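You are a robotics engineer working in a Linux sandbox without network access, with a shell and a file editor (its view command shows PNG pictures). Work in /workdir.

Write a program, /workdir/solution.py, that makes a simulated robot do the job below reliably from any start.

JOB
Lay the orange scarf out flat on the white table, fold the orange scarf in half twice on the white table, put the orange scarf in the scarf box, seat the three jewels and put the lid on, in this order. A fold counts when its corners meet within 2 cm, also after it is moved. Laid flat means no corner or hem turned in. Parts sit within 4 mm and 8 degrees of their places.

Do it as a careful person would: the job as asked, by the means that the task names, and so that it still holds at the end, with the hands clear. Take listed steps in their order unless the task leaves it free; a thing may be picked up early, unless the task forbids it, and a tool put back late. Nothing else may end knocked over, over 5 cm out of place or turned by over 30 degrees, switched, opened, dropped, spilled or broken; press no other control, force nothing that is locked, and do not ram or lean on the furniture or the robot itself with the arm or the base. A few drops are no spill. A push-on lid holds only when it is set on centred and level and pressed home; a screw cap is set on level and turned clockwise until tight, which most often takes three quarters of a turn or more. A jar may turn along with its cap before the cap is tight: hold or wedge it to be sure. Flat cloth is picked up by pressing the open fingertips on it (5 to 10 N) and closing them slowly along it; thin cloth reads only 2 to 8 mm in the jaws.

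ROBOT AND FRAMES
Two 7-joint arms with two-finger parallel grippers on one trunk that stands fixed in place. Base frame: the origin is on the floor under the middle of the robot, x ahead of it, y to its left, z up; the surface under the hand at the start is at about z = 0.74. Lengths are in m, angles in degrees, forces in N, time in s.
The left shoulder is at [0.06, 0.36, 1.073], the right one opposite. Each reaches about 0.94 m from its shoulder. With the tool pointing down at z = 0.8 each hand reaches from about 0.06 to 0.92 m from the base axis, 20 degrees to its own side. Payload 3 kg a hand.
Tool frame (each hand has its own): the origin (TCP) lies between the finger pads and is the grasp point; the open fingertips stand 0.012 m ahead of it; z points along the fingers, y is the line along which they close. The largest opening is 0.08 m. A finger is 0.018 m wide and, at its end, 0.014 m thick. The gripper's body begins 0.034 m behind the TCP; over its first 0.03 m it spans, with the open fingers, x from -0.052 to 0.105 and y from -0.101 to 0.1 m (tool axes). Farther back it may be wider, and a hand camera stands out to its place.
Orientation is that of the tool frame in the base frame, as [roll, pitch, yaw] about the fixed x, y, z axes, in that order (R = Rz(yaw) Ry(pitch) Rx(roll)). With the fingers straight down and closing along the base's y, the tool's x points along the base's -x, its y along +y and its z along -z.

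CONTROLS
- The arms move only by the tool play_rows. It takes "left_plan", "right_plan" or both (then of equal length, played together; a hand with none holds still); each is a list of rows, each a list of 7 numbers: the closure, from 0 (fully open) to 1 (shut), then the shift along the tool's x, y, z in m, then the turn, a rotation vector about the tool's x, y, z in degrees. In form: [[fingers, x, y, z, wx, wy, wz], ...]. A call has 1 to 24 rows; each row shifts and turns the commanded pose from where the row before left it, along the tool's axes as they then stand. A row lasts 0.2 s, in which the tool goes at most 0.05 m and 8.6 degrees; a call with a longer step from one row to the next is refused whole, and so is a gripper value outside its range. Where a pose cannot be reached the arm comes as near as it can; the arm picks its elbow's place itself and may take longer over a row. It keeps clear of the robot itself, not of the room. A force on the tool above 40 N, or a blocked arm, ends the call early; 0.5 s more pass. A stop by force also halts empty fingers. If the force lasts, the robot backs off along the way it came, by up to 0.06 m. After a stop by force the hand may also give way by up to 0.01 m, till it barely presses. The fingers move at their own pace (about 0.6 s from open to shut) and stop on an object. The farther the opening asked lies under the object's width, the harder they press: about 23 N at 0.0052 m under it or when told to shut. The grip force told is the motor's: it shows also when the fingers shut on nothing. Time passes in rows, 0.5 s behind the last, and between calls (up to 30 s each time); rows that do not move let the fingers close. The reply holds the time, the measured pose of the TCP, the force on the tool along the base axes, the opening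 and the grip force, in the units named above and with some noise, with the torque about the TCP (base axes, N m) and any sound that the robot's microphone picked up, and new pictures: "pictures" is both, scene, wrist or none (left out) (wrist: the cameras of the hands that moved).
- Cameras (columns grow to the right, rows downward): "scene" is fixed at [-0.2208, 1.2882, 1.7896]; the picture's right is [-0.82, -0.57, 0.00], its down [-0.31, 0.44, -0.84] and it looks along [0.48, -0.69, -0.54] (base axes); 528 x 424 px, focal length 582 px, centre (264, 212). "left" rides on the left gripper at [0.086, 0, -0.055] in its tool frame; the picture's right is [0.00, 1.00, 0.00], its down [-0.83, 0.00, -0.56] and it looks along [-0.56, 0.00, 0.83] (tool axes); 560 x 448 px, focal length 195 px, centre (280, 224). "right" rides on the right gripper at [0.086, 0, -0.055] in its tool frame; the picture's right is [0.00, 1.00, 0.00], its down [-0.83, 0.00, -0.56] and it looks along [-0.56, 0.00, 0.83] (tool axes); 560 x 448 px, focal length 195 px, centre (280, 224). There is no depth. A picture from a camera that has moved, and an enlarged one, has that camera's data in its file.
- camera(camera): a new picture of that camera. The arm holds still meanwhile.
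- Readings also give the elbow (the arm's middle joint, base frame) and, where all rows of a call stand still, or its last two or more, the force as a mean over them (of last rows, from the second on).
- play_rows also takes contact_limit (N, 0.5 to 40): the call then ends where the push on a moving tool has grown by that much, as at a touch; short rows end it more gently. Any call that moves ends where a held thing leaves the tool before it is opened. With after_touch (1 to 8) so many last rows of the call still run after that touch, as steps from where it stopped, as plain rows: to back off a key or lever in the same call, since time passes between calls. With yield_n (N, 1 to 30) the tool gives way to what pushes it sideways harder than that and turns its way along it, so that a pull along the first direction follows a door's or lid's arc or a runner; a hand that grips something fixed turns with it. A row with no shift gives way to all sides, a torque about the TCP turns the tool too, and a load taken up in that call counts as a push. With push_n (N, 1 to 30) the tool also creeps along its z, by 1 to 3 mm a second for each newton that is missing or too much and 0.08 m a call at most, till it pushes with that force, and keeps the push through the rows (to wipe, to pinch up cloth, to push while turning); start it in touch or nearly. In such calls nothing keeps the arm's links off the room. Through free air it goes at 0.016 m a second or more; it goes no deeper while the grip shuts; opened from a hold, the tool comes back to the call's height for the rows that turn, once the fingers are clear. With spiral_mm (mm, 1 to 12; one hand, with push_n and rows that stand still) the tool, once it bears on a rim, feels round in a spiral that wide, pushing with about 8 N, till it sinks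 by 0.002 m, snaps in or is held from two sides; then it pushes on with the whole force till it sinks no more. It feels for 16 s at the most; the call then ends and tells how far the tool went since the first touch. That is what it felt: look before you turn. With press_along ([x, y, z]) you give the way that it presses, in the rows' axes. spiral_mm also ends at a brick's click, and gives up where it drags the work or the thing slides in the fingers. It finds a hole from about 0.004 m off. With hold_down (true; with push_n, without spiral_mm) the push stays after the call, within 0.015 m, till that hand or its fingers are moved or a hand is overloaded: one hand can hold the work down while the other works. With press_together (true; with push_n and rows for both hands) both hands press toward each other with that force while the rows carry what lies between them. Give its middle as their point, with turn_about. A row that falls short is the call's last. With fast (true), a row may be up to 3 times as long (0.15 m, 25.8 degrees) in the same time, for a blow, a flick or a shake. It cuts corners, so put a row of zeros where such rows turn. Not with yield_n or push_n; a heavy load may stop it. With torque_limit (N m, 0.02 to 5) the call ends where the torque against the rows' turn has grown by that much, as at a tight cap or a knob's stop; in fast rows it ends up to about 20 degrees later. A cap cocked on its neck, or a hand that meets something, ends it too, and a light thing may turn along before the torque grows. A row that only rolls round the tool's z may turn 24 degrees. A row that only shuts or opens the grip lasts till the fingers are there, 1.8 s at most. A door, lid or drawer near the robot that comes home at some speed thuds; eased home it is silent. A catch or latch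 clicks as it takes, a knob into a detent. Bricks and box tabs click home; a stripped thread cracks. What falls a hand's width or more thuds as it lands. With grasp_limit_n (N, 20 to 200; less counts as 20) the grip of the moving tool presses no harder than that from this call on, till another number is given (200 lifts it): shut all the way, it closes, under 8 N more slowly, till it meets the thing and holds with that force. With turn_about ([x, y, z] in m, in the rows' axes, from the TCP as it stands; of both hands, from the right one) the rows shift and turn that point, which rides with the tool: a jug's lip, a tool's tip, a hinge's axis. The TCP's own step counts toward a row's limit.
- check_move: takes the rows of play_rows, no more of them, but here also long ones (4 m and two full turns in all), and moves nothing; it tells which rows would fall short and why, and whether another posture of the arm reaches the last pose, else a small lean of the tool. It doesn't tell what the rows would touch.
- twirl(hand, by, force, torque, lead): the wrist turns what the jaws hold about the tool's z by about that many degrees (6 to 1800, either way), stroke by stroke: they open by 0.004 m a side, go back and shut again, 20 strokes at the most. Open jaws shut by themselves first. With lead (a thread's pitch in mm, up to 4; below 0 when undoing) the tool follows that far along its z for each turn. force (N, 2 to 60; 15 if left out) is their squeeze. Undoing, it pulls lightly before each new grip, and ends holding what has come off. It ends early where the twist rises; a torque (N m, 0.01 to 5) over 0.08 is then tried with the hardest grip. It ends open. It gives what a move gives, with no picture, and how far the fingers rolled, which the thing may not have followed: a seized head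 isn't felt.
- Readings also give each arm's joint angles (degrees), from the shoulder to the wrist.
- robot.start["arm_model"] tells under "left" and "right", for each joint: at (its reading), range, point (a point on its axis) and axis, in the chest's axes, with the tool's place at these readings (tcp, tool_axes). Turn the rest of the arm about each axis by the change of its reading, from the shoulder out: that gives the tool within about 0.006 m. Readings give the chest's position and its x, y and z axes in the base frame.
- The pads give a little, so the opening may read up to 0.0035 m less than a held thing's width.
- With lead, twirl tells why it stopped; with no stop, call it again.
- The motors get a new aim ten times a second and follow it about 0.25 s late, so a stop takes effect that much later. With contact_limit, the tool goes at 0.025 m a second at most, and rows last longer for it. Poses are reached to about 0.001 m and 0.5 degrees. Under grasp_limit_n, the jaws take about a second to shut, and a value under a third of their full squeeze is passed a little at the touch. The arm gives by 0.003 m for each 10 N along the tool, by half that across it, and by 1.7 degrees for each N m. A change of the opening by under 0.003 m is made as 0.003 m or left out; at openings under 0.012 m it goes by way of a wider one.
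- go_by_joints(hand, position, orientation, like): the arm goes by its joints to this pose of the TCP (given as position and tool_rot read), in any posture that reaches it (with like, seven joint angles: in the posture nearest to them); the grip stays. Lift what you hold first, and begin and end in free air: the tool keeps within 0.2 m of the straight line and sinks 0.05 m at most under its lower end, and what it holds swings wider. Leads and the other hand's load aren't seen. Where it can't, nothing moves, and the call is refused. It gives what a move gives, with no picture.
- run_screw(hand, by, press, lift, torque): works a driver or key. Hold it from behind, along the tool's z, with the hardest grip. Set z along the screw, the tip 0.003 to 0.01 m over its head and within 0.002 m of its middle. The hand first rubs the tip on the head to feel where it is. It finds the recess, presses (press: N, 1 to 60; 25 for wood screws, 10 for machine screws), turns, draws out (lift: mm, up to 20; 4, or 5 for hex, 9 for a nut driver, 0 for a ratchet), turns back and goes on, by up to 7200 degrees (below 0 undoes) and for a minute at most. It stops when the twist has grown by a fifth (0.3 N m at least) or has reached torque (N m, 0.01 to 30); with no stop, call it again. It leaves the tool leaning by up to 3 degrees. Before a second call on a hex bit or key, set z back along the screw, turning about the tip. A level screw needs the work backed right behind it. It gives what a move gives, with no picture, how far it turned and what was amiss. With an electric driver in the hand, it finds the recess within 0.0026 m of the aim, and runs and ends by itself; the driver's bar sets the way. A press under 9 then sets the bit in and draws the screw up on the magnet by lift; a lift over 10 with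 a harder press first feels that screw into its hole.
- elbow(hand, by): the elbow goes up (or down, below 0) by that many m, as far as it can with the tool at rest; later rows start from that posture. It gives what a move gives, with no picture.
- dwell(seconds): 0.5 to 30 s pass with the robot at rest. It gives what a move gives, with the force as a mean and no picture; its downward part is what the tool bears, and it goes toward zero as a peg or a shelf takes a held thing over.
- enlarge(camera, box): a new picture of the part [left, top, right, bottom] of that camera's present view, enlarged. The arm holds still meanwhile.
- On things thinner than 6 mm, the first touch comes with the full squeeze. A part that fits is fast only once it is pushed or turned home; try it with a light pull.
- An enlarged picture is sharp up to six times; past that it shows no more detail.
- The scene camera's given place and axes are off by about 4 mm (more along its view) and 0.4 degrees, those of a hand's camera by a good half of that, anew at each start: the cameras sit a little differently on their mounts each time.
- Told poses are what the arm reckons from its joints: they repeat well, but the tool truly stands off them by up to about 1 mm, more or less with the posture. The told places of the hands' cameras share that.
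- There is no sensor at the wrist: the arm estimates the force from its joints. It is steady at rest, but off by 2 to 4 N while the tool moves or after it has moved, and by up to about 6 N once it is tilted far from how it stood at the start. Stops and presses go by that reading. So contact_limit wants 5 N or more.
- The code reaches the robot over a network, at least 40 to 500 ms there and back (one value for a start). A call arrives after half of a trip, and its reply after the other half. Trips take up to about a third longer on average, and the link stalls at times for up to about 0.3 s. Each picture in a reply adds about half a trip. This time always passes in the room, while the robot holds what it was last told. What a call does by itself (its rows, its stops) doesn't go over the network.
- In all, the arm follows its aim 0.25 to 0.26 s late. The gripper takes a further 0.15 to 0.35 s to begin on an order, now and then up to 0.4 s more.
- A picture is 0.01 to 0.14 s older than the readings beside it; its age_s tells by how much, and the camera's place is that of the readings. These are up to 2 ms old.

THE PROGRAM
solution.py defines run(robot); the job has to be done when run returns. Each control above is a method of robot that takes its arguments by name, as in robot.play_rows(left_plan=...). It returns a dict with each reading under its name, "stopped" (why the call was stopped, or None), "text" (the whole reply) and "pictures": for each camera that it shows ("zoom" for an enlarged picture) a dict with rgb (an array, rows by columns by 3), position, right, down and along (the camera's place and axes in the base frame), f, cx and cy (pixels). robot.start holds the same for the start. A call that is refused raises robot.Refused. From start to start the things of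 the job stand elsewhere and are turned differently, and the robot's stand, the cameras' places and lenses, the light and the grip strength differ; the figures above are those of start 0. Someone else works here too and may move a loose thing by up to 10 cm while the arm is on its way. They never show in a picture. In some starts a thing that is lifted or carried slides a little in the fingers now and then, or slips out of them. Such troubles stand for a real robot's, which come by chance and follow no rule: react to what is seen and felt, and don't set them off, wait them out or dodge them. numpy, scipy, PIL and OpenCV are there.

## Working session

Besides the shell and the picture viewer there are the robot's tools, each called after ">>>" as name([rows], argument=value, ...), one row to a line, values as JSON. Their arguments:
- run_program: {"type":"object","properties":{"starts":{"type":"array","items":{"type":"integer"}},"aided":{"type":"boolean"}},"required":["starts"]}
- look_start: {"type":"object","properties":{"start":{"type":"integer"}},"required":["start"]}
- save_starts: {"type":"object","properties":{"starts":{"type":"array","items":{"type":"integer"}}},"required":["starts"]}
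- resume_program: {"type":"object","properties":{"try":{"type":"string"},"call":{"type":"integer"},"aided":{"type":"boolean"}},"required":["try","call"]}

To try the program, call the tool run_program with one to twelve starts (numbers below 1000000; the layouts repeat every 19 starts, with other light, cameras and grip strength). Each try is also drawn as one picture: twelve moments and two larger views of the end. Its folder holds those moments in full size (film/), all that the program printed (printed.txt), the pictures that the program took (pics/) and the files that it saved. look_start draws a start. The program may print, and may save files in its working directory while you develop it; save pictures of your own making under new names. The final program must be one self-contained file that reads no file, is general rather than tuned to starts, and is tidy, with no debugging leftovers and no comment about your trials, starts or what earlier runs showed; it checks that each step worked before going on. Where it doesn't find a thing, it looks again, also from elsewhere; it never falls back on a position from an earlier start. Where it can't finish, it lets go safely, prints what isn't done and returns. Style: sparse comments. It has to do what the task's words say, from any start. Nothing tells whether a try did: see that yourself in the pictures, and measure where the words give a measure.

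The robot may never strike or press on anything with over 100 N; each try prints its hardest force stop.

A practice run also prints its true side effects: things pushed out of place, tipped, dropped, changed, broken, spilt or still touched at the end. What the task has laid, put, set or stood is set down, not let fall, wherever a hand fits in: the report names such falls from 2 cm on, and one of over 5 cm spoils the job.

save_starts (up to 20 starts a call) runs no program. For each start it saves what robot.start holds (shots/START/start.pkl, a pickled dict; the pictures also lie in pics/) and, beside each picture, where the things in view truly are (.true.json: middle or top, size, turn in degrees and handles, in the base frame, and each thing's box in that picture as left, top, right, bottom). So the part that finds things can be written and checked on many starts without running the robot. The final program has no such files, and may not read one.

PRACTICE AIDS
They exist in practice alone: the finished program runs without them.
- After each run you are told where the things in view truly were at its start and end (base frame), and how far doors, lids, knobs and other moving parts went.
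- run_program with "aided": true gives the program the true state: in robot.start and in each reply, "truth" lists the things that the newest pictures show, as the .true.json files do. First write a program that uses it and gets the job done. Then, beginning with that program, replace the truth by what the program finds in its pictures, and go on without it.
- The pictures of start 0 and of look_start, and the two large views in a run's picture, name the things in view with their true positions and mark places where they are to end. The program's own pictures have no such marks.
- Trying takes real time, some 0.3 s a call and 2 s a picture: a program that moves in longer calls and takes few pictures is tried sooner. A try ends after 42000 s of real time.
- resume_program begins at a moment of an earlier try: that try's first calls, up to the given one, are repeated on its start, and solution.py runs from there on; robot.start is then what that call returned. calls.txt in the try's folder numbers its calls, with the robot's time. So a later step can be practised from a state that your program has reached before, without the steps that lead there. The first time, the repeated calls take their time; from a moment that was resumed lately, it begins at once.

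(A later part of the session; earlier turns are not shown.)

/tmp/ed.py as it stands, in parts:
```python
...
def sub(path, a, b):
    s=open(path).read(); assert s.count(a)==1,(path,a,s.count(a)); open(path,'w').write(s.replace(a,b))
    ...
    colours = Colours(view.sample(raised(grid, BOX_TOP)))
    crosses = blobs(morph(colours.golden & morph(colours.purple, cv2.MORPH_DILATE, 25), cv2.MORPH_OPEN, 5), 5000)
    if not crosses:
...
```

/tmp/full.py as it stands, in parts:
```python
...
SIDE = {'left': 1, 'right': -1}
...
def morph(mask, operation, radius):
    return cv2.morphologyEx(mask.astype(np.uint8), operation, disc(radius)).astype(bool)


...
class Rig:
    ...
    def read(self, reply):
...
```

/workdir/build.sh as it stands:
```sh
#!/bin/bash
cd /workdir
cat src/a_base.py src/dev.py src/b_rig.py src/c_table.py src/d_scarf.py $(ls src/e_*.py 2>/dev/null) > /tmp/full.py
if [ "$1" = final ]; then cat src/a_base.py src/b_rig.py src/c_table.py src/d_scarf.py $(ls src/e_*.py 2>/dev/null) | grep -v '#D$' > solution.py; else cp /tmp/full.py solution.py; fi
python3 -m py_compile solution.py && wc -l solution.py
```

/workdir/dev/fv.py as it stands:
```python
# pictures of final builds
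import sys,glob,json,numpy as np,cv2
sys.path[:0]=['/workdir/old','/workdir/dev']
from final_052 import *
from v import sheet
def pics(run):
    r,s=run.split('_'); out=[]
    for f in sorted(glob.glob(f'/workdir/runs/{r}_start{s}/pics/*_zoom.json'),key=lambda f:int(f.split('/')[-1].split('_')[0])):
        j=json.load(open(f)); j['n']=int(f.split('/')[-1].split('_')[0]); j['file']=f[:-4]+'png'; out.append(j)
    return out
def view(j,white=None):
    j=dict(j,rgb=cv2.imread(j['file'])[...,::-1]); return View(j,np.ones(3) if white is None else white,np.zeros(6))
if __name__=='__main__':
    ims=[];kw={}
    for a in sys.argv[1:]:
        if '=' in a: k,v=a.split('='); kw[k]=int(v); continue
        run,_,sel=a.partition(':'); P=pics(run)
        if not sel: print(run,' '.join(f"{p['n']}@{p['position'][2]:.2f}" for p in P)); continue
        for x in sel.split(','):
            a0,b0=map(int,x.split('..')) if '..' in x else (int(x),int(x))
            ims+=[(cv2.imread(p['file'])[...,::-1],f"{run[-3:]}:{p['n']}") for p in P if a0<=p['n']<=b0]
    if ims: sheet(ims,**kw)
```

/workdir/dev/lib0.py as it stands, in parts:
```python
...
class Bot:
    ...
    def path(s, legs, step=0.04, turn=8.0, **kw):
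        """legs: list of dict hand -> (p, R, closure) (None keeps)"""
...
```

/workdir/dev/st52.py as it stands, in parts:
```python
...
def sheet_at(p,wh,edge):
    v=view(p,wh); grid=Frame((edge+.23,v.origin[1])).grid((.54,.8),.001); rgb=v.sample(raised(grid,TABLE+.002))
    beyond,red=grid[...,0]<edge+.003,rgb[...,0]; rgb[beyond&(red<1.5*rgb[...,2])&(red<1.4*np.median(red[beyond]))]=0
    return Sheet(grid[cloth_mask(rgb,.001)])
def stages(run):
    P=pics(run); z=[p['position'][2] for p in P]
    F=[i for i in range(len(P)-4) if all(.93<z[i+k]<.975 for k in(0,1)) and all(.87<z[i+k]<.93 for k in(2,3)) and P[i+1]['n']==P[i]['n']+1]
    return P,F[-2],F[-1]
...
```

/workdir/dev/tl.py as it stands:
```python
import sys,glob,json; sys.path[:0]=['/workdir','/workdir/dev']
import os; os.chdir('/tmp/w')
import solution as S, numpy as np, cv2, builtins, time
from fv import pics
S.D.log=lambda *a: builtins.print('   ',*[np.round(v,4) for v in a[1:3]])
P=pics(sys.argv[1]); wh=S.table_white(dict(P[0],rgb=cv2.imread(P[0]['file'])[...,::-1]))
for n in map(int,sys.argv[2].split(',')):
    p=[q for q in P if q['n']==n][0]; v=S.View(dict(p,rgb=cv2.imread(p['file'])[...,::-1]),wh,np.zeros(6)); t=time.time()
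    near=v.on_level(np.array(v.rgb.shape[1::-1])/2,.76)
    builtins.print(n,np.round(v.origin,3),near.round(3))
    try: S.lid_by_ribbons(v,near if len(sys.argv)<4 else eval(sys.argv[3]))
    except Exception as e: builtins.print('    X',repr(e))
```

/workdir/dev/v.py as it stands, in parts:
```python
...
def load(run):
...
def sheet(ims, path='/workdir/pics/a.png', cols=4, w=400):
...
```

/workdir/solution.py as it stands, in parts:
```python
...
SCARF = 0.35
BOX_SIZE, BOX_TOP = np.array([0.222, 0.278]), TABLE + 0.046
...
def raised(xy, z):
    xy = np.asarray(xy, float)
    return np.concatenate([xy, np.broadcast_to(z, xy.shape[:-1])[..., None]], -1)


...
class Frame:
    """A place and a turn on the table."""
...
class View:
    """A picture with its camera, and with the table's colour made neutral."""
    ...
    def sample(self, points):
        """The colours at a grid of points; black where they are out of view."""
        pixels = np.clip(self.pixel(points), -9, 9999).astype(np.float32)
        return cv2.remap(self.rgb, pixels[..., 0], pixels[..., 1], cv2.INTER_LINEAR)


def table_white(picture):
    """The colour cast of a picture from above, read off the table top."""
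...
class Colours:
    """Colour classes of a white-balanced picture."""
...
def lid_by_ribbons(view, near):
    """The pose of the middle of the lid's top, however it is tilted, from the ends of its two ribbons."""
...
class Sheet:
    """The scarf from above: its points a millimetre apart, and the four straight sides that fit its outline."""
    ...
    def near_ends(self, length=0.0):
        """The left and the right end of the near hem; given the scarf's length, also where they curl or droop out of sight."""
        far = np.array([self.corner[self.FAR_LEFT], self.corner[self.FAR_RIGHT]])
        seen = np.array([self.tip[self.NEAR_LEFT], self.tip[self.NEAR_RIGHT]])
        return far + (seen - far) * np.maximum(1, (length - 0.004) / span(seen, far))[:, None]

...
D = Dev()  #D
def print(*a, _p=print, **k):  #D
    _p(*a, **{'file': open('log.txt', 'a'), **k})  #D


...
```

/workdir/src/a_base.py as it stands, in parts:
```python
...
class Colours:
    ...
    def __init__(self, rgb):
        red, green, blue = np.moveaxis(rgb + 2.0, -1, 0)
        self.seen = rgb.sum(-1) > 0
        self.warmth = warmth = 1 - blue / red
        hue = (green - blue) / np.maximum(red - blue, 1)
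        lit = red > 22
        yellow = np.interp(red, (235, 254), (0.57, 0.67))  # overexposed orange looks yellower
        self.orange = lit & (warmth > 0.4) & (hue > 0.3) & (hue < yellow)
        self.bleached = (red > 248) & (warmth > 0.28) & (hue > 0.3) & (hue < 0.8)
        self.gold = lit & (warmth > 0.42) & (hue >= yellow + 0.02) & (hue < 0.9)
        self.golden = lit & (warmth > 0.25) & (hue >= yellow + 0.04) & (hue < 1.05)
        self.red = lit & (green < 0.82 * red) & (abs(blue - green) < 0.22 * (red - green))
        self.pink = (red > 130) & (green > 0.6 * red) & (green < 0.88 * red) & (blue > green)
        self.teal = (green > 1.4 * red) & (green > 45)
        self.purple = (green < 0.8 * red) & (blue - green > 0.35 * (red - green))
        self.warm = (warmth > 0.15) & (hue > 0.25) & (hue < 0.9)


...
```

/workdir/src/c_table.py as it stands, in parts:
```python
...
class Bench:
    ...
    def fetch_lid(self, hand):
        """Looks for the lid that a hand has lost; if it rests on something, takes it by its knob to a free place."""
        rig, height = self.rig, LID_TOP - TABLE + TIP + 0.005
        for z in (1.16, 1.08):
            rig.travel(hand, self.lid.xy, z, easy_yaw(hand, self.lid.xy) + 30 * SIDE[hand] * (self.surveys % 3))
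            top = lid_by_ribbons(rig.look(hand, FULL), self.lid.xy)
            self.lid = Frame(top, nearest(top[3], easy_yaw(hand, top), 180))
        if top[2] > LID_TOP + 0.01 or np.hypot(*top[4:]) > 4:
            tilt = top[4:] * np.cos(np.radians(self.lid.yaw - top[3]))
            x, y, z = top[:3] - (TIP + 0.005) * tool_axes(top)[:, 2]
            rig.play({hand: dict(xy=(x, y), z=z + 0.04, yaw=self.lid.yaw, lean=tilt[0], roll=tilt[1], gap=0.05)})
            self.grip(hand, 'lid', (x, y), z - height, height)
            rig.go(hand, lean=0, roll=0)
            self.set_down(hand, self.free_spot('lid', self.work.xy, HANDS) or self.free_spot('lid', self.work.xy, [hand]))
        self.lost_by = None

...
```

```bash
cd /workdir; for s in 169 168 170 171 175 178 179 186; do echo == $s; grep -E "TROUBLE|met |ribbons|grip lid|SEATED|CLOSED|CRASH|While|stopped|set down lid" runs/054_start$s/log.txt | cut -c1-250; done
```

```text
== 169
   74|3 met ring [0.8715, 0.1828, 0.8021, -27.6294, 15.536, 3.8543] 0.784 ([0.871, 0.183, 0.78], 27.0, 0) ([0.752, 0.266, 0.763], -161.0, 0)
  124|6 SEATED ([0.857, 0.181, 0.768], 40.0, 0) ([0.757, 0.261, 0.763], -161.0, 0)
== 168
   81|7 grip lid 0.023 [0.7545, -0.3616, 0.7776, -44.5993, -0.2, -0.2] ([0.754, -0.361, 0.761], -44.0, 0)
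   94|8 set down lid [0.75, -0.453]
  168|14 grip lid 0.023 [0.7501, -0.4565, 0.777, 90.2014, -0.2, -0.4] ([0.75, -0.454, 0.761], 90.0, 0)
  172|14    TEXT ['stopped in row 9 (right hand): the held thing left the tool; the commanded pose is now the measured one']
  172|14 TROUBLE stopped in row 9 (right hand): the held thing left the tool; the commanded pose is now the measured one ['run', 'bring_to_left', 'move', 'set_down', 'carry', 'play'] {'left': [0.362, 0.599, 1.049, -0.2, 0.2, 0.1], 'right': [0.64, -0.
  197|15 ribbons [0.663, -0.2195, 0.7598, 90.5768, 0.0226, 0.0264] 0.0004 ([0.662, -0.219, 0.761], 91.0, 0)
  199|15 ribbons [0.663, -0.2194, 0.7597, 90.5583, 0.3978, -0.1518] 0.0 ([0.662, -0.219, 0.761], 91.0, 0)
  209|15 grip lid 0.023 [0.6631, -0.2191, 0.7766, 90.4, 0.3, 0.0] ([0.663, -0.219, 0.762], 91.0, 0)
  219|16 set down lid [0.6, -0.033]
  234|16 grip lid 0.023 [0.6004, -0.0341, 0.7776, -89.1998, 0.1, 0.1] ([0.6, -0.033, 0.761], 91.0, 0)
  244|17 TROUBLE probe dropped the lid ['run'] {'left': [0.629, 0.112, 0.869, -148.401, -0.3, 0.1], 'right': [0.362, -0.6, 1.05, 0.0, 0.0, -0.1]} {'left': 0.0, 'right': 0.0799}
  278|18 ribbons [0.6303, 0.1101, 0.7933, 32.0939, 7.7799, 5.3952] 0.0004 ([0.63, 0.11, 0.791], 31.0, 10)
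  281|18 ribbons [0.6301, 0.1102, 0.7926, 32.1835, 8.1089, 5.737] 0.0002 ([0.63, 0.11, 0.791], 31.0, 10)
  289|18 grip lid 0.0231 [0.6292, 0.1075, 0.8095, -147.9556, -8.2431, -5.8395] ([0.63, 0.11, 0.791], 31.0, 10)
  301|19 set down lid [0.645, -0.093]
  317|20 grip lid 0.023 [0.6438, -0.0928, 0.7764, -147.2998, 0.1, 0.1] ([0.644, -0.093, 0.762], 32.0, 0)
  330|21    TEXT ['stopped in row 14 (left hand): the force on the tool passed its limit at 40 N (the readings are from after the stop); the commanded pose is now the measured one']
  336|21    TEXT ['stopped in row 6 (left hand): the force on the tool passed its limit at 40 N (the readings are from after the stop); the commanded pose is now the measured one']
  338|21 CLOSED ([0.666, 0.298, 0.789], -148.0, 0) ([0.665, 0.299, 0.763], -148.0, 0)
== 170
   73|6 TROUBLE the ring was missed ['clear_with_right', 'move', 'take_jewel', 'grip_jewel', 'grip'] {'left': [0.539, 0.449, 1.358, -43.3, 0.0, -0.1], 'right': [0.466, -0.081, 0.766, 49.2, 0.0, 0.2]} {'left': 0.0023, 'right': 0.0}
  138|12 grip lid 0.0229 [0.6479, -0.4596, 0.7772, 108.3, -0.1, 0.0] ([0.648, -0.459, 0.761], -71.0, 0)
  146|12 set down lid [0.5515, -0.025]
  160|13 grip lid 0.0229 [0.5529, -0.0269, 0.7767, -84.7997, -0.1, -0.2] ([0.553, -0.026, 0.762], -84.0, 0)
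  169|13 TROUBLE probe dropped the lid ['run'] {'left': [0.56, 0.188, 0.868, -37.0, 0.0, -0.1], 'right': [0.359, -0.6, 1.05, 0.1, -0.2, 0.0]} {'left': 0.0, 'right': 0.0798}
  200|14 ribbons [0.5575, 0.1867, 0.7892, -47.2704, 14.1593, -40.0685] 0.0075 ([0.56, 0.186, 0.799], -37.0, 9)
  200|14 TROUBLE the ribbons of the lid were not all in view ['run', 'prepare', 'fetch_lid', 'lid_by_ribbons'] {'left': [0.56, 0.186, 1.16, -34.0, -0.1, 0.0], 'right': [0.362, -0.599, 1.05, -0.2, -0.1, 0.0]} {'left': 0.08, 'right': 0.0798}
  232|15 ribbons [0.5361, 0.1943, 0.8622, 73.4416, 20.7203, 60.5216] 0.0567 ([0.56, 0.186, 0.799], -37.0, 9)
  232|15 TROUBLE the ribbons of the lid were not all in view ['run', 'prepare', 'fetch_lid', 'lid_by_ribbons'] {'left': [0.561, 0.189, 1.16, -34.301, -0.3, 0.1], 'right': [0.362, -0.597, 1.05, 0.0, 0.0, -0.1]} {'left': 0.08, 'right': 0.0798}
  263|17 ribbons [0.557, 0.1862, 0.7903, -48.1029, 15.3112, -41.9657] 0.0084 ([0.56, 0.186, 0.799], -37.0, 9)
  263|17 TROUBLE the ribbons of the lid were not all in view ['run', 'prepare', 'fetch_lid', 'lid_by_ribbons'] {'left': [0.56, 0.186, 1.159, -34.2, 0.2, 0.1], 'right': [0.362, -0.6, 1.052, 0.0, 0.0, -0.2]} {'left': 0.08, 'right': 0.0798}
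  294|18 ribbons [0.5598, 0.1859, 0.8021, -37.4532, -6.8164, 5.228] 0.0008 ([0.56, 0.186, 0.799], -37.0, 9)
  296|18 ribbons [0.5384, 0.2387, 0.8035, 60.0286, 53.8189, 57.1092] 0.0319 ([0.56, 0.186, 0.799], -37.0, 9)
  296|18 TROUBLE the ribbons of the lid were not all in view ['run', 'prepare', 'fetch_lid', 'lid_by_ribbons'] {'left': [0.56, 0.186, 1.081, -34.1, 0.0, 0.1], 'right': [0.361, -0.598, 1.05, 0.0, -0.1, -0.2]} {'left': 0.08, 'right': 0.0798}
== 171
   54|3    TEXT ['stopped in row 14 (left hand): the held thing left the tool; the commanded pose is now the measured one']
   78|7 grip lid 0.0228 [0.7615, -0.3623, 0.7777, 108.7, -0.1, 0.0] ([0.762, -0.361, 0.761], 109.0, 0)
   87|8 set down lid [0.7665, -0.4255]
  164|15 grip lid 0.0228 [0.7667, -0.4257, 0.7779, 90.2003, 0.1, 0.2] ([0.767, -0.424, 0.761], 90.0, 0)
  174|15 set down lid [0.5865, -0.0055]
  187|16 grip lid 0.0228 [0.5865, -0.0049, 0.7778, -89.5002, 0.1, -0.1] ([0.587, -0.004, 0.761], 90.0, 0)
  197|16 TROUBLE probe dropped the lid ['run'] {'left': [0.607, 0.253, 0.869, 55.4, 0.0, 0.0], 'right': [0.358, -0.599, 1.05, -0.1, 0.1, -0.2]} {'left': 0.0, 'right': 0.08}
  226|17 ribbons [0.6059, 0.2496, 0.8046, 55.2187, 7.2187, 3.6229] 0.0008 ([0.606, 0.25, 0.801], -126.0, 7)
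  227|18 ribbons [0.6062, 0.2496, 0.8034, 55.1194, 7.1877, 3.5696] 0.0006 ([0.606, 0.25, 0.801], -126.0, 7)
  236|18 grip lid 0.0232 [0.6061, 0.2475, 0.8207, -125.1979, -7.2174, -3.9684] ([0.607, 0.25, 0.801], -126.0, 7)
  247|19 set down lid [0.6465, -0.0505]
  262|19 grip lid 0.023 [0.6455, -0.0518, 0.7764, -124.1998, 0.1, 0.1] ([0.646, -0.051, 0.761], -125.0, 0)
  272|20    TEXT ['stopped in row 15 (left hand): the force on the tool passed its limit at 40 N (the readings are from after the stop); the commanded pose is now the measured one']
  281|21 CLOSED ([0.614, 0.332, 0.789], 25.0, 0) ([0.614, 0.333, 0.763], -155.0, 0)
== 175
  152|13 grip lid 0.0228 [0.673, -0.4947, 0.7772, 61.3997, 0.2, -0.1] ([0.673, -0.494, 0.762], -119.0, 0)
  164|13 set down lid [0.526, -0.017]
  180|14 grip lid 0.0228 [0.5264, -0.0176, 0.7768, 0.2, 0.3, -0.0] ([0.526, -0.018, 0.762], 180.0, 0)
  189|14 TROUBLE probe dropped the lid ['run'] {'left': [0.628, 0.172, 0.868, 13.4, 0.2, 0.1], 'right': [0.359, -0.599, 1.051, -0.0, 0.1, -0.2]} {'left': 0.0, 'right': 0.0797}
  227|16 ribbons [0.6249, 0.1707, 0.7981, 14.121, 9.3673, 7.0881] 0.0004 ([0.625, 0.17, 0.795], -167.0, 11)
  230|16 ribbons [0.6251, 0.17, 0.7971, 14.1715, 9.4124, 7.2145] 0.0004 ([0.625, 0.17, 0.795], -167.0, 11)
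  239|16 grip lid 0.023 [0.6227, 0.1675, 0.8138, 14.0654, 9.4713, 7.0042] ([0.625, 0.17, 0.795], -167.0, 11)
  255|17 set down lid [0.601, -0.062]
  273|18 grip lid 0.0228 [0.6014, -0.062, 0.7767, -166.1986, 0.2, 0.4] ([0.601, -0.062, 0.761], 14.0, 0)
  297|19 CLOSED ([0.697, 0.304, 0.789], 173.0, 0) ([0.698, 0.304, 0.763], -6.0, 0)
== 178
   75|6 grip lid 0.023 [0.7636, -0.2569, 0.7757, 79.2, 0.0, 0.2] ([0.764, -0.254, 0.761], 80.0, 0)
   84|8 set down lid [0.766, -0.396]
  113|11 TROUBLE the round brooch was missed ['clear_with_right', 'move', 'take_jewel', 'grip_jewel', 'grip'] {'left': [0.588, 0.45, 1.36, 34.8, 0.0, -0.1], 'right': [0.514, -0.176, 0.761, 37.0, 0.0, 0.1]} {'left': 0.0022, 'right': 0.0}
  177|15 grip lid 0.023 [0.767, -0.3937, 0.7762, 90.0007, 0.2, 0.2] ([0.767, -0.394, 0.762], 91.0, 0)
  187|16 set down lid [0.571, -0.006]
  201|16 grip lid 0.023 [0.5694, -0.0067, 0.7762, 0.7997, -0.2, 0.1] ([0.57, -0.007, 0.762], 0.0, 0)
  210|17 TROUBLE probe dropped the lid ['run'] {'left': [0.677, 0.31, 0.868, -58.401, -0.1, 0.3], 'right': [0.362, -0.601, 1.049, 0.3, 0.2, 0.1]} {'left': 0.0, 'right': 0.0798}
  238|18 ribbons [0.6764, 0.3074, 0.8098, 120.965, 5.6875, -5.0199] 0.0012 ([0.677, 0.308, 0.806], -59.0, 7)
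  240|18 ribbons [0.6768, 0.3073, 0.8082, 120.9813, 5.1675, -4.5891] 0.001 ([0.677, 0.308, 0.806], -59.0, 7)
  246|18 grip lid 0.023 [0.6762, 0.3062, 0.8248, -59.2277, -5.1179, 4.781] ([0.677, 0.307, 0.806], -59.0, 7)
  258|19 set down lid [0.646, -0.036]
  269|20 grip lid 0.023 [0.6469, -0.0381, 0.7763, -59.099, 0.3, 0.2] ([0.646, -0.037, 0.762], -59.0, 0)
  288|21 CLOSED ([0.686, 0.339, 0.789], -67.0, 0) ([0.686, 0.339, 0.763], -67.0, 0)
== 179
   94|7 grip lid 0.0228 [0.6749, -0.2065, 0.7769, 89.8, -0.2, 0.0] ([0.675, -0.205, 0.762], -90.0, 0)
  104|8 set down lid [0.7675, -0.2715]
  158|12 grip lid 0.0228 [0.7685, -0.2701, 0.7763, 90.5003, 0.2, 0.1] ([0.768, -0.269, 0.762], -89.0, 0)
  170|13 set down lid [0.5725, -0.0015]
  187|13 grip lid 0.0228 [0.5726, -0.0022, 0.7771, -0.4998, 0.1, 0.1] ([0.573, -0.002, 0.762], 179.0, 0)
  197|14 TROUBLE probe dropped the lid ['run'] {'left': [0.651, 0.247, 0.869, -8.5, 0.1, 0.0], 'right': [0.36, -0.6, 1.05, -0.101, -0.2, 0.2]} {'left': 0.0, 'right': 0.08}
  235|15 ribbons [0.6512, 0.2418, 0.789, -9.1078, 2.614, 9.0857] 0.0005 ([0.652, 0.244, 0.788], 171.0, 9)
  238|15 ribbons [0.6514, 0.2422, 0.7889, -9.0923, 2.3385, 9.0126] 0.0003 ([0.652, 0.244, 0.788], 171.0, 9)
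  246|15 grip lid 0.0228 [0.6504, 0.2403, 0.8052, -9.0157, 2.4306, 9.092] ([0.652, 0.244, 0.788], 171.0, 9)
  258|16 set down lid [0.6475, 0.0585]
  271|16 grip lid 0.0228 [0.6478, 0.0579, 0.7773, -9.0997, -0.1, -0.2] ([0.648, 0.059, 0.761], 171.0, 0)
  289|17    TEXT ['stopped in row 8 (left hand): the force on the tool passed its limit at 40 N (the readings are from after the stop); the commanded pose is now the measured one']
  290|17 CLOSED ([0.716, 0.447, 0.789], -163.0, 0) ([0.716, 0.448, 0.763], -163.0, 0)
== 186
   61|3    TEXT ['stopped in row 14 (left hand): the force on the tool passed its limit at 40 N (the readings are from after the stop); the commanded pose is now the measured one']
   88|7 grip lid 0.023 [0.6615, -0.2303, 0.7759, 96.2993, -0.2, 0.2] ([0.661, -0.228, 0.762], 97.0, 0)
   99|9 set down lid [0.6998, -0.366]
  173|15 grip lid 0.023 [0.7012, -0.3658, 0.7761, 96.4002, 0.1, 0.1] ([0.701, -0.365, 0.762], 97.0, 0)
  186|15 set down lid [0.5198, -0.006]
  200|16 grip lid 0.0227 [0.5202, -0.0048, 0.7768, -0.1005, 0.3, -0.1] ([0.519, -0.005, 0.762], 0.0, 0)
  211|16 TROUBLE probe dropped the lid ['run'] {'left': [0.573, 0.18, 0.869, -66.501, 0.3, -0.2], 'right': [0.358, -0.6, 1.048, -0.1, -0.1, 0.1]} {'left': 0.0, 'right': 0.0799}
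  249|17 ribbons [0.5718, 0.1789, 0.7928, 113.2276, 8.069, -5.3396] 0.0019 ([0.573, 0.178, 0.791], -66.0, 10)
  252|18 ribbons [0.5719, 0.1785, 0.7922, 113.1843, 9.1456, -4.8873] 0.0018 ([0.573, 0.178, 0.791], -66.0, 10)
  258|18 grip lid 0.023 [0.572, 0.1752, 0.8087, -66.9187, -9.4353, 4.9327] ([0.572, 0.178, 0.791], -66.0, 10)
  273|19 set down lid [0.5948, -0.006]
  285|19 grip lid 0.023 [0.5959, -0.0068, 0.7767, -66.6002, -0.1, 0.1] ([0.596, -0.006, 0.762], -67.0, 0)
  307|21 CLOSED ([0.626, 0.362, 0.789], -67.0, 0) ([0.626, 0.362, 0.763], 113.0, 0)
```

```bash
cd /workdir; for s in 168 171 179; do echo == $s; tail -9 runs/054_start$s/log.txt | cut -c1-250; done; sed -n 1,40p dev/v.py | head -60
```

```text
== 168
  301|19 set down lid [0.645, -0.093]
  312|20 lid [0.6433, -0.0934] -147.7731 ([0.644, -0.093, 0.761], 32.0, 0)
  317|20 grip lid 0.023 [0.6438, -0.0928, 0.7764, -147.2998, 0.1, 0.1] ([0.644, -0.093, 0.762], 32.0, 0)
  324|20 ribbon [-0.4975, -0.5636] [0.0003, -0.0043] [0.0231, 0.0236] ([0.667, 0.298, 0.825], -149.0, 0) [0.6668, 0.2984, 0.8399, 31.4014, 0.4, 0.2]
  330|21    TEXT ['stopped in row 14 (left hand): the force on the tool passed its limit at 40 N (the readings are from after the stop); the commanded pose is now the measured one']
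  330|21 insert lid [0.6645, 0.2986] [0.665, 0.2985, 0.8038, 32.801, 0.3, 0.2] 0.0192 ([0.665, 0.298, 0.79], -148.0, 0) ([0.665, 0.299, 0.763], -148.0, 0)
  336|21    TEXT ['stopped in row 6 (left hand): the force on the tool passed its limit at 40 N (the readings are from after the stop); the commanded pose is now the measured one']
  338|21 pressed lid 0.0005 ([0.666, 0.298, 0.789], -148.0, 0) ([0.665, 0.299, 0.763], -148.0, 0)
  338|21 CLOSED ([0.666, 0.298, 0.789], -148.0, 0) ([0.665, 0.299, 0.763], -148.0, 0)
== 171
  236|18 grip lid 0.0232 [0.6061, 0.2475, 0.8207, -125.1979, -7.2174, -3.9684] ([0.607, 0.25, 0.801], -126.0, 7)
  247|19 set down lid [0.6465, -0.0505]
  256|19 lid [0.6455, -0.0519] -124.661 ([0.646, -0.051, 0.761], -125.0, 0)
  262|19 grip lid 0.023 [0.6455, -0.0518, 0.7764, -124.1998, 0.1, 0.1] ([0.646, -0.051, 0.761], -125.0, 0)
  268|20 ribbon [-0.5442, -0.198] [0.0004, -0.0037] [0.0234, 0.0234] ([0.613, 0.332, 0.823], 24.0, 0) [0.6138, 0.332, 0.8378, 24.8, -0.2, -0.0]
  272|20    TEXT ['stopped in row 15 (left hand): the force on the tool passed its limit at 40 N (the readings are from after the stop); the commanded pose is now the measured one']
  272|20 insert lid [0.613, 0.3324] [0.6142, 0.3325, 0.804, 25.6, 0.2, 0.0] 0.019 ([0.614, 0.332, 0.79], 25.0, 0) ([0.614, 0.333, 0.763], -155.0, 0)
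  281|21 pressed lid -0.0004 ([0.614, 0.332, 0.789], 25.0, 0) ([0.614, 0.333, 0.763], -155.0, 0)
  281|21 CLOSED ([0.614, 0.332, 0.789], 25.0, 0) ([0.614, 0.333, 0.763], -155.0, 0)
== 179
  246|15 grip lid 0.0228 [0.6504, 0.2403, 0.8052, -9.0157, 2.4306, 9.092] ([0.652, 0.244, 0.788], 171.0, 9)
  258|16 set down lid [0.6475, 0.0585]
  264|16 lid [0.6478, 0.0578] -8.9452 ([0.649, 0.059, 0.761], 171.0, 0)
  271|16 grip lid 0.0228 [0.6478, 0.0579, 0.7773, -9.0997, -0.1, -0.2] ([0.648, 0.059, 0.761], 171.0, 0)
  276|16 ribbon [0.1142, 0.1666] [0.0004, -0.0038] [0.023, 0.0233] ([0.716, 0.449, 0.824], -163.0, 0) [0.7157, 0.4476, 0.8384, 16.5, 0.0, -0.1]
  281|17 insert lid [0.7154, 0.4473] [0.7161, 0.4467, 0.8045, 16.5, 0.0, -0.2] 0.0185 ([0.715, 0.447, 0.789], -163.0, 0) ([0.716, 0.449, 0.763], -164.0, 0)
  289|17    TEXT ['stopped in row 8 (left hand): the force on the tool passed its limit at 40 N (the readings are from after the stop); the commanded pose is now the measured one']
  290|17 pressed lid -0.0002 ([0.716, 0.447, 0.789], -163.0, 0) ([0.716, 0.448, 0.763], -163.0, 0)
  290|17 CLOSED ([0.716, 0.447, 0.789], -163.0, 0) ([0.716, 0.448, 0.763], -163.0, 0)
import sys, pickle, glob, numpy as np, cv2
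def load(run):
    out=[]
    try: f=open(f'/workdir/runs/{run}/log.pkl','rb')
    except FileNotFoundError: return out
    while True:
        try: out.append(pickle.load(f))
        except Exception: break
        if out[-1]['pic']['rgb'].ndim<3: out[-1]['pic']['rgb']=cv2.imdecode(out[-1]['pic']['rgb'],1)
    return out
def sheet(ims, path='/workdir/pics/a.png', cols=4, w=400):
    tiles=[]
    for im,txt in ims:
        im=np.ascontiguousarray(np.clip(im,0,255).astype(np.uint8))
        s=min(w/im.shape[1], w*0.8/im.shape[0]); im=cv2.resize(im,(int(im.shape[1]*s),int(im.shape[0]*s)),interpolation=cv2.INTER_AREA)
        t=np.zeros((int(w*0.8),w,3),np.uint8); t[:im.shape[0],:im.shape[1]]=im
        cv2.putText(t,txt,(3,14),0,0.45,(0,0,0),3); cv2.putText(t,txt,(3,14),0,0.45,(0,255,0),1); tiles.append(t)
    cols=min(cols,len(tiles))
    while len(tiles)%cols: tiles.append(np.zeros_like(tiles[0]))
    cv2.imwrite(path,np.vstack([np.hstack(tiles[i:i+cols]) for i in range(0,len(tiles),cols)])[...,::-1])
if __name__=='__main__':
    # usage: v.py [cols=4] [w=400] run:idx,idx | run:tag | run (list)
    ims=[];kw={}
    for a in sys.argv[1:]:
        if '=' in a: k,v=a.split('='); kw[k]=int(v) if v.isdigit() else v; continue
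        run,_,sel=a.partition(':')
        r,s=run.split('_'); P=load(f'{r}_start{s}')
        if not sel: print(run,' '.join(f"{i}:{p['tag']}@{p['t']:.0f}" for i,p in enumerate(P))); continue
        for x in sel.split(','):
            if x.lstrip('-').isdigit(): idx=[int(x)%len(P)]
            elif '..' in x: a0,b0=x.split('..'); idx=range(int(a0),min(int(b0)+1,len(P)))
            else: idx=[i for i,p in enumerate(P) if p['tag']==x]
            ims+=[(P[i]['pic']['rgb'],f"{s}:{i} {P[i]['tag']} {P[i]['hand'][0]} {P[i]['t']:.0f}") for i in idx]
    if ims: sheet(ims,**kw)
```

```bash
cd /workdir; cat > dev/tl3.py <<'E'
import sys; sys.path[:0]=['/workdir','/workdir/dev']
import os; os.chdir('/tmp/w')
import solution as S, numpy as np, cv2, builtins
from solution import *
from v import load, sheet
S.D.log=lambda *a: builtins.print(' ',np.round(a[1],3).tolist(),'err %.1f'%(a[2]*1000),end='')
ims=[]
for s in sys.argv[1:]:
    for p in load(f'054_start{s}'):
        if p['tag']!='fetch_lid': continue
        v=View(p['pic'],p['white'],p['mount']); near=p['pose'][p['hand']][:2]; builtins.print('\n',s,p['truth']['scarf box lid']['centre'],end='')
        try: lid_by_ribbons(v,near)
        except Exception as e: builtins.print(' X',e,end='')
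        grid=Frame(near).grid((.6,.6),.001); rgb=v.sample(raised(grid,BOX_TOP)); c=Colours(rgb)
        if s=='170': ims+=[(rgb,s),(np.dstack([c.golden,c.gold,c.purple])*255,'')]
sheet(ims,cols=4,w=480)
E
python3 dev/tl3.py 170
```

```text
 170 [0.56, 0.186, 0.799]  [0.557, 0.187, 0.789, -47.216, 13.966, -40.678] err 7.5 X the ribbons of the lid were not all in view
 170 [0.56, 0.186, 0.799]  [0.536, 0.195, 0.862, 73.601, 20.684, 60.661] err 56.6 X the ribbons of the lid were not all in view
 170 [0.56, 0.186, 0.799]  [0.557, 0.186, 0.791, -48.549, 15.889, -42.308] err 9.0 X the ribbons of the lid were not all in view
 170 [0.56, 0.186, 0.799]  [0.559, 0.187, 0.799, -36.989, -4.777, 4.193] err 0.7
 170 [0.56, 0.186, 0.799]  [0.538, 0.239, 0.804, 59.922, 53.603, 57.19] err 31.9 X the ribbons of the lid were not all in view
```

View /workdir/pics/a.png

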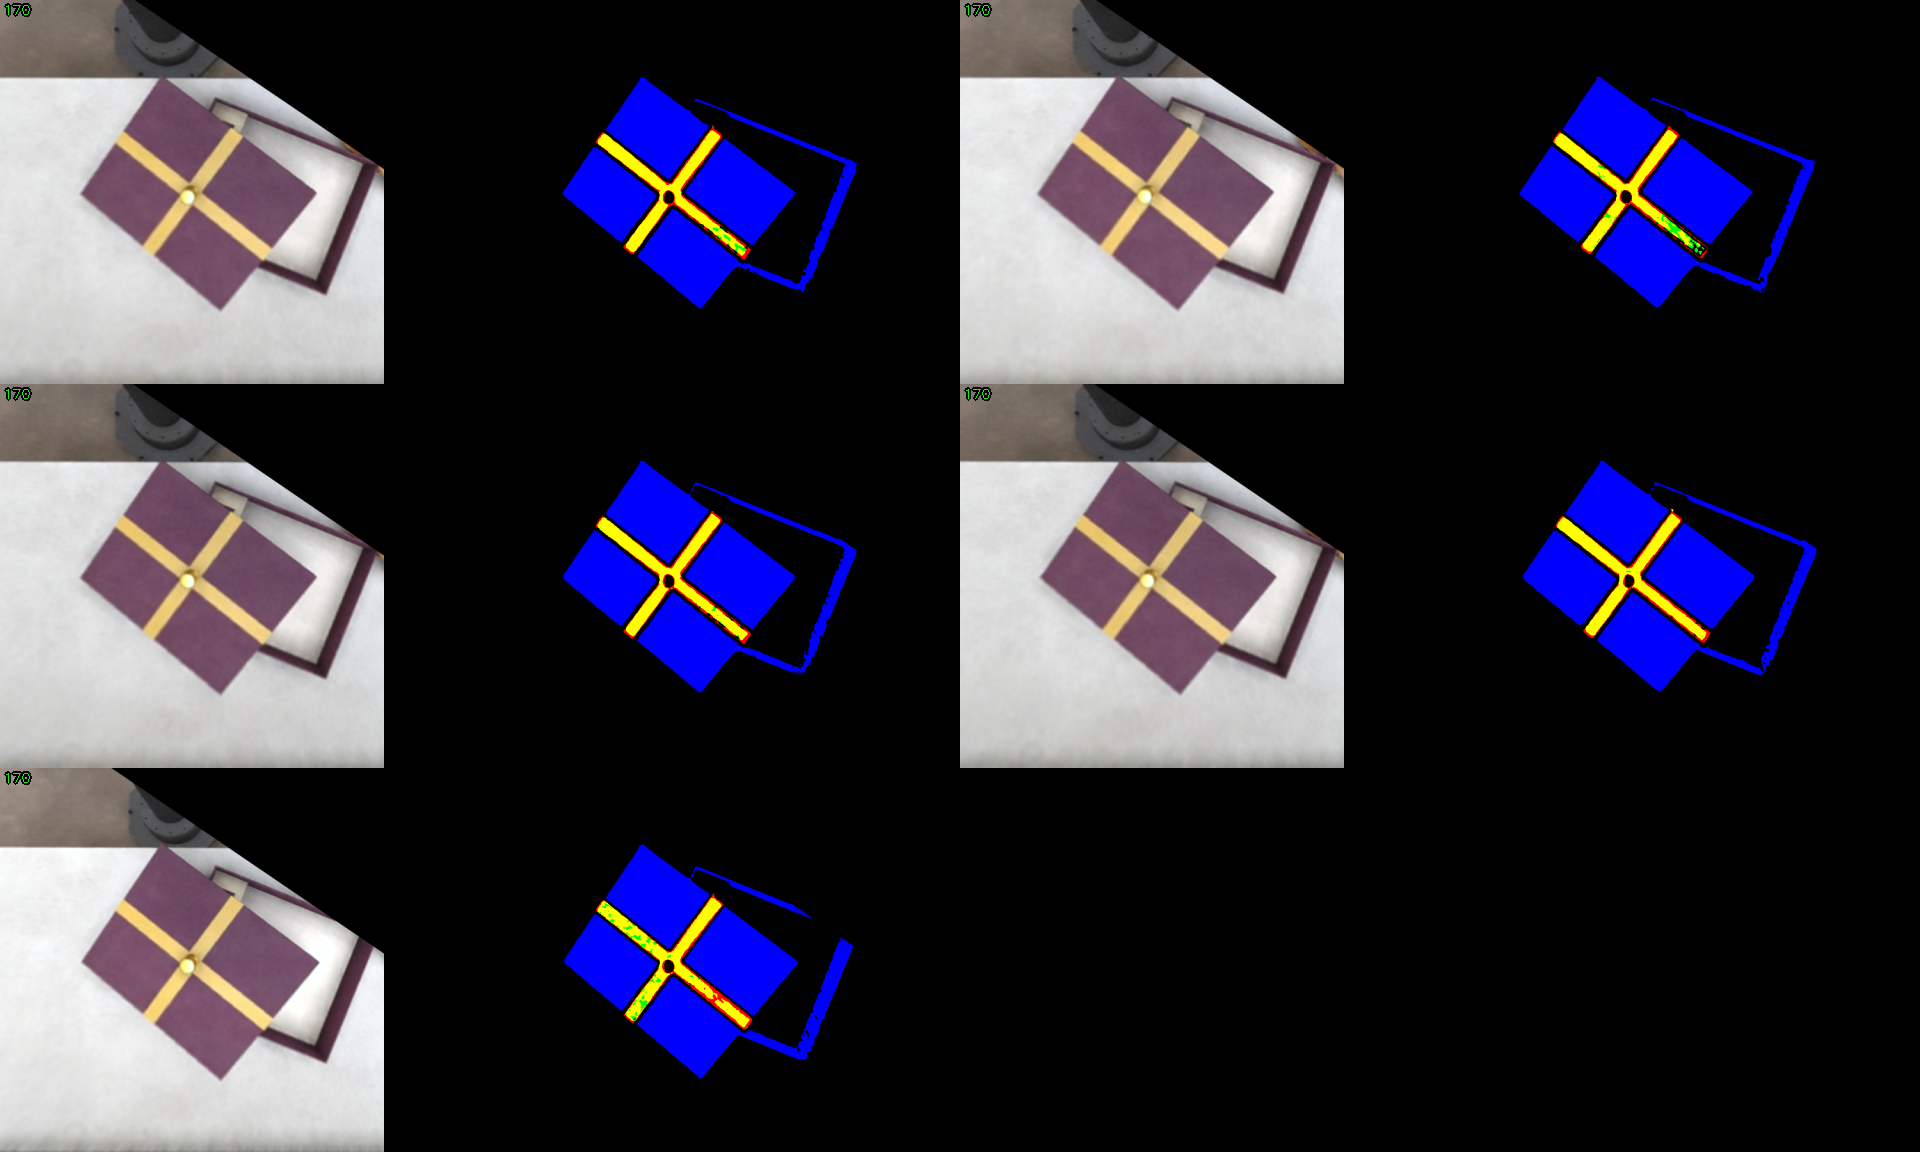

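```bash
cd /workdir; cat > /tmp/ed5.py <<'E'
exec(open('/tmp/ed.py').read().split("sub(S,")[0])
sub(A,"        self.red = lit &","        self.ribbon = lit & (warmth > 0.25) & (hue > 0.6)\n        self.red = lit &")
sub(A,"morph(colours.golden & morph(colours.purple","morph(colours.ribbon & morph(colours.purple")
sub(C,"30 * SIDE[hand] * (self.surveys % 3))","20 * SIDE[hand] * (self.surveys % 4))")
E
python3 /tmp/ed5.py; mv src/e_probe.py exp/e_probe_lid.py; ./build.sh; python3 dev/tl3.py 170 168 171 175 178 179 186; python3 dev/tl2.py; python3 dev/tl.py 052_202 485,491,496 "(0.59,0.03)"
```

```text
1702 solution.py

 170 [0.56, 0.186, 0.799]  [0.56, 0.186, 0.802, -37.361, -6.719, 5.602] err 0.9
 170 [0.56, 0.186, 0.799]  [0.56, 0.185, 0.802, -37.177, -6.502, 5.247] err 0.8
 170 [0.56, 0.186, 0.799]  [0.56, 0.186, 0.802, -37.317, -6.86, 5.484] err 0.7
 170 [0.56, 0.186, 0.799]  [0.56, 0.186, 0.802, -37.403, -6.657, 5.521] err 0.8
 170 [0.56, 0.186, 0.799]  [0.559, 0.186, 0.802, -37.342, -7.085, 5.878] err 0.8
 168 [0.662, -0.219, 0.761]  [0.663, -0.219, 0.76, 90.488, -0.066, 0.179] err 0.2
 168 [0.662, -0.219, 0.761]  [0.663, -0.219, 0.76, 90.583, -0.259, -0.067] err 0.4
 168 [0.63, 0.11, 0.791]  [0.63, 0.11, 0.793, 32.129, 7.77, 5.431] err 0.5
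 168 [0.63, 0.11, 0.791]  [0.63, 0.11, 0.793, 32.152, 8.241, 5.637] err 0.2
 171 [0.606, 0.25, 0.801]  [0.606, 0.25, 0.805, 55.224, 7.109, 3.844] err 0.8
 171 [0.606, 0.25, 0.801]  [0.606, 0.25, 0.804, 55.136, 6.907, 3.783] err 0.6
 175 [0.625, 0.17, 0.795]  [0.625, 0.171, 0.799, 14.09, 9.293, 7.497] err 0.6
 175 [0.625, 0.17, 0.795]  [0.625, 0.17, 0.797, 14.018, 9.196, 7.308] err 0.4
 178 [0.677, 0.308, 0.806]  [0.676, 0.307, 0.81, 121.037, 5.586, -5.18] err 1.2
 178 [0.677, 0.308, 0.806]  [0.677, 0.308, 0.808, 120.934, 5.2, -4.175] err 1.1
 179 [0.652, 0.244, 0.788]  [0.651, 0.242, 0.789, -9.092, 2.413, 9.273] err 0.5
 179 [0.652, 0.244, 0.788]  [0.652, 0.242, 0.789, -9.114, 2.188, 8.986] err 0.4
 186 [0.573, 0.178, 0.791]  [0.572, 0.179, 0.792, 113.271, 8.023, -5.061] err 1.8
 186 [0.573, 0.178, 0.791]  [0.572, 0.178, 0.792, 113.133, 9.128, -4.986] err 1.6
 200 [0.7599 -30 0.1 0.0 err 0.2] [0.7612 -30 -0.2 0.4 err 0.1] [0.7599 -30 -0.1 0.1 err 0.2] [0.7577 0 0.1 0.4 err 0.4]
 201 [0.7586 -8 -0.1 0.3 err 0.2] [0.7596 -8 0.1 0.3 err 0.0] [0.7591 -8 0.5 0.1 err 0.1] [0.7648 -0 -0.1 -0.1 err 0.1]
 202 [0.7616 -30 0.1 0.1 err 0.2] [0.7630 -30 -0.2 -0.0 err 0.5] [0.7618 -30 0.3 0.4 err 0.2] [0.7903 98 6.1 -3.5 err 5.2] X the ribbons of
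 203 [0.7628 38 0.1 -0.4 err 0.2] [0.7640 38 0.4 -0.0 err 0.2] [0.7625 38 -0.0 0.6 err 0.1] [0.7623 0 -0.2 0.2 err 0.2]
 204 [0.7590 107 -0.3 -0.0 err 0.3] [0.7599 107 0.2 0.0 err 0.1] [0.7590 107 0.1 -0.1 err 0.3] [0.7641 -0 -0.7 0.0 err 0.1]
 205 [0.7599 97 0.1 -0.2 err 0.2] [0.7609 97 0.3 -0.2 err 0.1] [0.7606 97 0.3 -0.1 err 0.1] [0.7604 -1 -0.0 0.0 err 0.1]
 206 [0.7651 -44 0.3 0.0 err 0.2] [0.7656 -44 0.0 0.1 err 0.2] [0.7646 -44 -0.5 -0.0 err 0.2] [0.7605 90 -0.3 -0.2 err 0.3]
 207 [0.7591 89 0.3 -0.1 err 0.5] [0.7597 89 0.5 0.1 err 0.4] [0.7598 89 -0.4 -0.0 err 0.3] [0.7606 89 0.3 -0.1 err 0.3]
 208 [0.7608 108 -0.1 0.1 err 0.1] [0.7606 109 0.2 0.0 err 0.1] [0.7608 108 -0.2 -0.1 err 0.2] [0.7661 110 -0.6 0.6 err 0.3]
 209 [0.7636 109 0.0 -0.3 err 0.2] [0.7647 109 0.6 0.1 err 0.2] [0.7641 109 0.1 0.1 err 0.2] [0.7638 0 -0.2 -0.2 err 0.2]
 210 [0.7616 108 0.5 -0.3 err 0.1] [0.7627 108 0.8 0.3 err 0.1] [0.7620 108 0.5 0.1 err 0.3] [0.7675 0 -0.5 0.4 err 0.4]
 211 [0.7582 92 0.5 -0.7 err 0.3] [0.7584 92 0.4 -0.3 err 0.0] [0.7583 92 -0.1 -0.1 err 0.2] [0.7627 7 -0.2 0.3 err 0.4]485 [0.414 0.    1.305] [0.519 0.003]
    [ 5.94000e-01  3.37000e-02  7.88900e-01  9.86066e+01  9.90940e+00
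 -3.74610e+00] 0.0002
491 [0.494 0.002 1.257] [0.59  0.005]
    [ 5.94700e-01  3.44000e-02  7.87700e-01  9.85063e+01  9.19950e+00
 -3.37280e+00] 0.0003
496 [0.456 0.003 1.235] [0.548 0.004]
    [ 5.94500e-01  3.40000e-02  7.87700e-01  9.86373e+01  9.46320e+00
 -3.77130e+00] 0.0002
```

```bash
cd /tmp/w; cat /workdir/dev/mock.py | head -80; cat > /workdir/dev/th.py <<'E'
import sys; sys.path[:0]=['/workdir/dev']
from st52 import *
import importlib.util,os; os.chdir('/tmp/w')
sp=importlib.util.spec_from_file_location('S','/workdir/solution.py'); S=importlib.util.module_from_spec(sp); sp.loader.exec_module(S)
for s in sys.argv[1:]:
    run=f'052_{s}'; P,a,b=stages(run); wh=table_white(dict(P[0],rgb=cv2.imread(P[0]['file'])[...,::-1]))
    edge=round(P[a-1]['position'][0]-.034,3); edge=.371 if edge<.396 else .421
    o=[]
    for i in (a-4,a-3,a-2,a-1,b-1):
        try: sh=S.Sheet(sheet_at(P[i],wh,edge).points)
        except Exception as e: continue
        m=lambda v:'/'.join('%d'%round(x*1000) for x in v)
        o.append(f"{P[i]['n']} {m(edge-sh.near_ends()[:,0])} -> {m(edge-sh.near_ends(SCARF)[:,0])}")
    print(s,' | '.join(o))
E
python3 /workdir/dev/th.py 205 200 201 207 203
```

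```text
"""Kinematic dry run: catches Python errors, refused rows and poses out of reach."""
import sys, json, glob, numpy as np
sys.path.insert(0,'/workdir')
import solution as S
from scipy.spatial.transform import Rotation as R
class Robot:
    class Refused(Exception): pass
    def __init__(s):
        s.p={'left':np.array([.53,.3,1.03]),'right':np.array([.59,-.27,1.05])}; s.R={h:R.from_euler('xyz',[180,0,180],degrees=True) for h in s.p}
        s.w={h:.08 for h in s.p}; s.t=0; s.thing=.002; s.start=s.reply(); s.worst={}
    def reply(s,stopped=None):
        r={'clock':s.t,'stopped':stopped,'text':''}
        for h in s.p: r.update({h+'_position':s.p[h].copy(),h+'_tool_rot':s.R[h].as_euler('xyz',degrees=True),h+'_grip_width':s.w[h],h+'_joint angles':[-S.SIDE[h]*S.heading(s.p[h][:2]-S.shoulder(h))]+[0]*6})
        return r
    def go_by_joints(s,hand,position,orientation,like):
        s.p[hand]=np.array(position); s.R[hand]=R.from_euler('xyz',orientation,degrees=True); return s.reply()
    def play_rows(s,**k):
        fr=[f for f in __import__('traceback').extract_stack() if 'solution' in f.filename]
        names=[f.name for f in fr if f.name not in('send','play','go','haul','run','<module>')]
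        n=max(len(k.get(h+'_plan',[])) for h in s.p); assert 1<=n<=24
        for i in range(n):
            for h in s.p:
                if h+'_plan' not in k: continue
                row=np.array(k[h+'_plan'][i]); assert np.linalg.norm(row[1:4])<=.05 and np.linalg.norm(row[4:])<=8.6,(names,row)
                s.p[h]=s.p[h]+s.R[h].apply(row[1:4]); s.R[h]=s.R[h]*R.from_rotvec(row[4:],degrees=True)
                s.w[h]=max((1-row[0])*.08, s.thing if row[0]>.99 else 0)
                f=s.R[h].as_matrix()[:,2]; w=s.p[h]-.21*f-np.array([.06,.36*S.SIDE[h],1.073]); L=np.hypot(w@f,np.linalg.norm(np.cross(w,f))-.088)
                if L>.712: s.worst[names[-1]+h[0]]=round(max(L,s.worst.get(names[-1]+h[0],0)),3)
            s.t+=.2
            B=np.array([[x,y,z] for x in np.linspace(-.052,.105,7) for y in np.linspace(-.1,.1,9) for z in (-.034,-.064)])
            P={h:s.p[h]+s.R[h].apply(B) for h in s.p}
            dd=np.linalg.norm(P['left'][:,None]-P['right'][None],axis=-1).min()
            if dd<.03: s.worst['GAP '+names[-1]]=round(min(dd,s.worst.get('GAP '+names[-1],1)),3)
            if k.get('contact_limit') and names[-1]=='lower' and i==n-2: return s.reply('touch')
            if k.get('contact_limit') and names[-1]=='stretch' and i==n-4: return s.reply('touch')
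        s.t+=1
        return s.reply()
for k in map(int,sys.argv[1:]):
    T={}
    for f in glob.glob(f'/workdir/shots/{k}/pics/*.true.json'):
        for x in json.load(open(f))['things']: T[x['name']]=x
    ro=Robot(); rig=S.Rig(ro); b=S.Bench(rig); sc=S.Scarf(rig,b); S.D.start=k; F=S.Frame
    c=T['white table']['top']; b.table=F(c); b.edge=c[0]-.264
    b.box=F(T['scarf box']['centre'],T['scarf box']['yaw']); b.lid=F(T['scarf box lid']['centre'],T['scarf box lid']['yaw'])
    b.jewels={n:np.array(T[m]['centre'][:2]) for n,m in (('ring','scarf ring'),('round brooch',)*2,('square brooch',)*2)}
    rig.look=lambda *a,**k:type('V',(),{'sample':lambda s,p:np.zeros(p.shape)+(200,130,50)})(); b.survey=lambda *a:None; S.table_border=lambda *a:0
    b.choose_work_area(); y=b.work.xy[1]; e=b.edge
    S.fit_cuboid=lambda v,f,*a:f
    def close(hand,name,xy): rig.travel(hand,xy,.87,0); ro.thing=S.WIDTH[name]; return F(xy,10)
    b.close_look=close; b.lid_in_hand=lambda:(0,0)
    tl=S.Bench.take_lid
    def take_lid(hand): ro.thing=.025; tl(b,hand)
    b.take_lid=take_lid
    rect=lambda x,yy,sx,sy,a=0:F((x,yy),a).grid((sx,sy),.001).reshape(-1,2)
    tri=rect(e-.01,y,.35,.35,45); tri=tri[tri[:,0]>e+.0]
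    near=rect(e+.21,y,.35,.35); near=near[((near-(e+.21,y))@(1,-1)<.28)&((near-(e+.21,y))@(-1,1)<.335)&((near-(e+.21,y))@(-1,-1)<.335)]
    y2=y-np.clip(y,-.11,.11); y3=y-np.clip(y,-.07,.07)
    st={'p':rect(.63,y,.13,.27,10)}
    def after(name,*outs):
        f=getattr(sc,name); outs=list(outs)
        def g(*a,**k):
            if name in('slide_to_edge','turn_to_edge'): st['p']=outs.pop(0) if len(outs)>1 else outs[0]; return f(*a,**k)
            r=f(*a,**k); st['p']=outs.pop(0) if len(outs)>1 else outs[0]; return r
        setattr(sc,name,g)
    after('pick_up',rect(e+.22,y,.4,.1,40)); after('lay_triangle',tri); after('open_out',near); after('lay_again',rect(e+.21,y,.35,.35))
    after('slide_to_edge',rect(e+.155,y,.35,.35),rect(e+.175,y,.35,.35),rect(e+.155,y,.35,.35),rect(e+.155,y2,.35,.175)); after('turn_to_edge',rect(e+.175,y2,.35,.175))
    after('fold',rect(.54 if e<.4 else .65,y,.175,.35),rect(.54 if e<.4 else .65,y2,.175,.175))
    c2=sc.corners_to_edge
    def cte(sh): st['p']=rect(e+.094,y3,.175,.175,45); return c2(sh)
    sc.corners_to_edge=cte
    def outline(hand,x,yy,z):
        rig.travel(hand,(e+x,yy),z,0,gap=.08); ro.thing=.0027
        return st['p']
    sc.watch=lambda yy=None:(rig.park('right'),S.Sheet(outline('left',.12,sc.lane,1.13)))[1]
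    sc.far_corner=lambda h,g:np.array([.63,g[1]+.012*S.SIDE[h]])
    sc.outline=outline
    tc=sc.take_trailing_hem
    def trail(): ro.thing=.002; return tc()
    sc.take_trailing_hem=trail
    ph=S.Bench.press_home; b.press_home=lambda *a:ph(b,*a) or True
205 158 -25/-30 -> -25/-20 | 166 6/14 -> 14/23 | 174 9/5 -> 34/28 | 182 12/6 -> 47/46 | 229 21/22 -> 21/22
200 136 9/24 -> 27/44 | 158 -21/-29 -> -16/-29 | 178 -24/-31 -> -18/-31 | 186 9/24 -> 24/24 | 233 15/22 -> 19/22
201 627 6/24 -> 17/27 | 643 -37/-30 -> -34/-30 | 661 -38/-31 -> -38/-31 | 668 5/22 -> 12/22 | 713 23/20 -> 23/20
207 153 5/16 -> 16/28 | 172 -38/-34 -> -32/-34 | 200 -37/-34 -> -31/-34 | 207 10/17 -> 16/17 | 258 13/24 -> 13/24
203 148 19/9 -> 19/13 | 166 -33/-36 -> -33/-36 | 187 -34/-36 -> -34/-36 | 194 10/9 -> 10/9 | 241 8/19 -> 12/19
```

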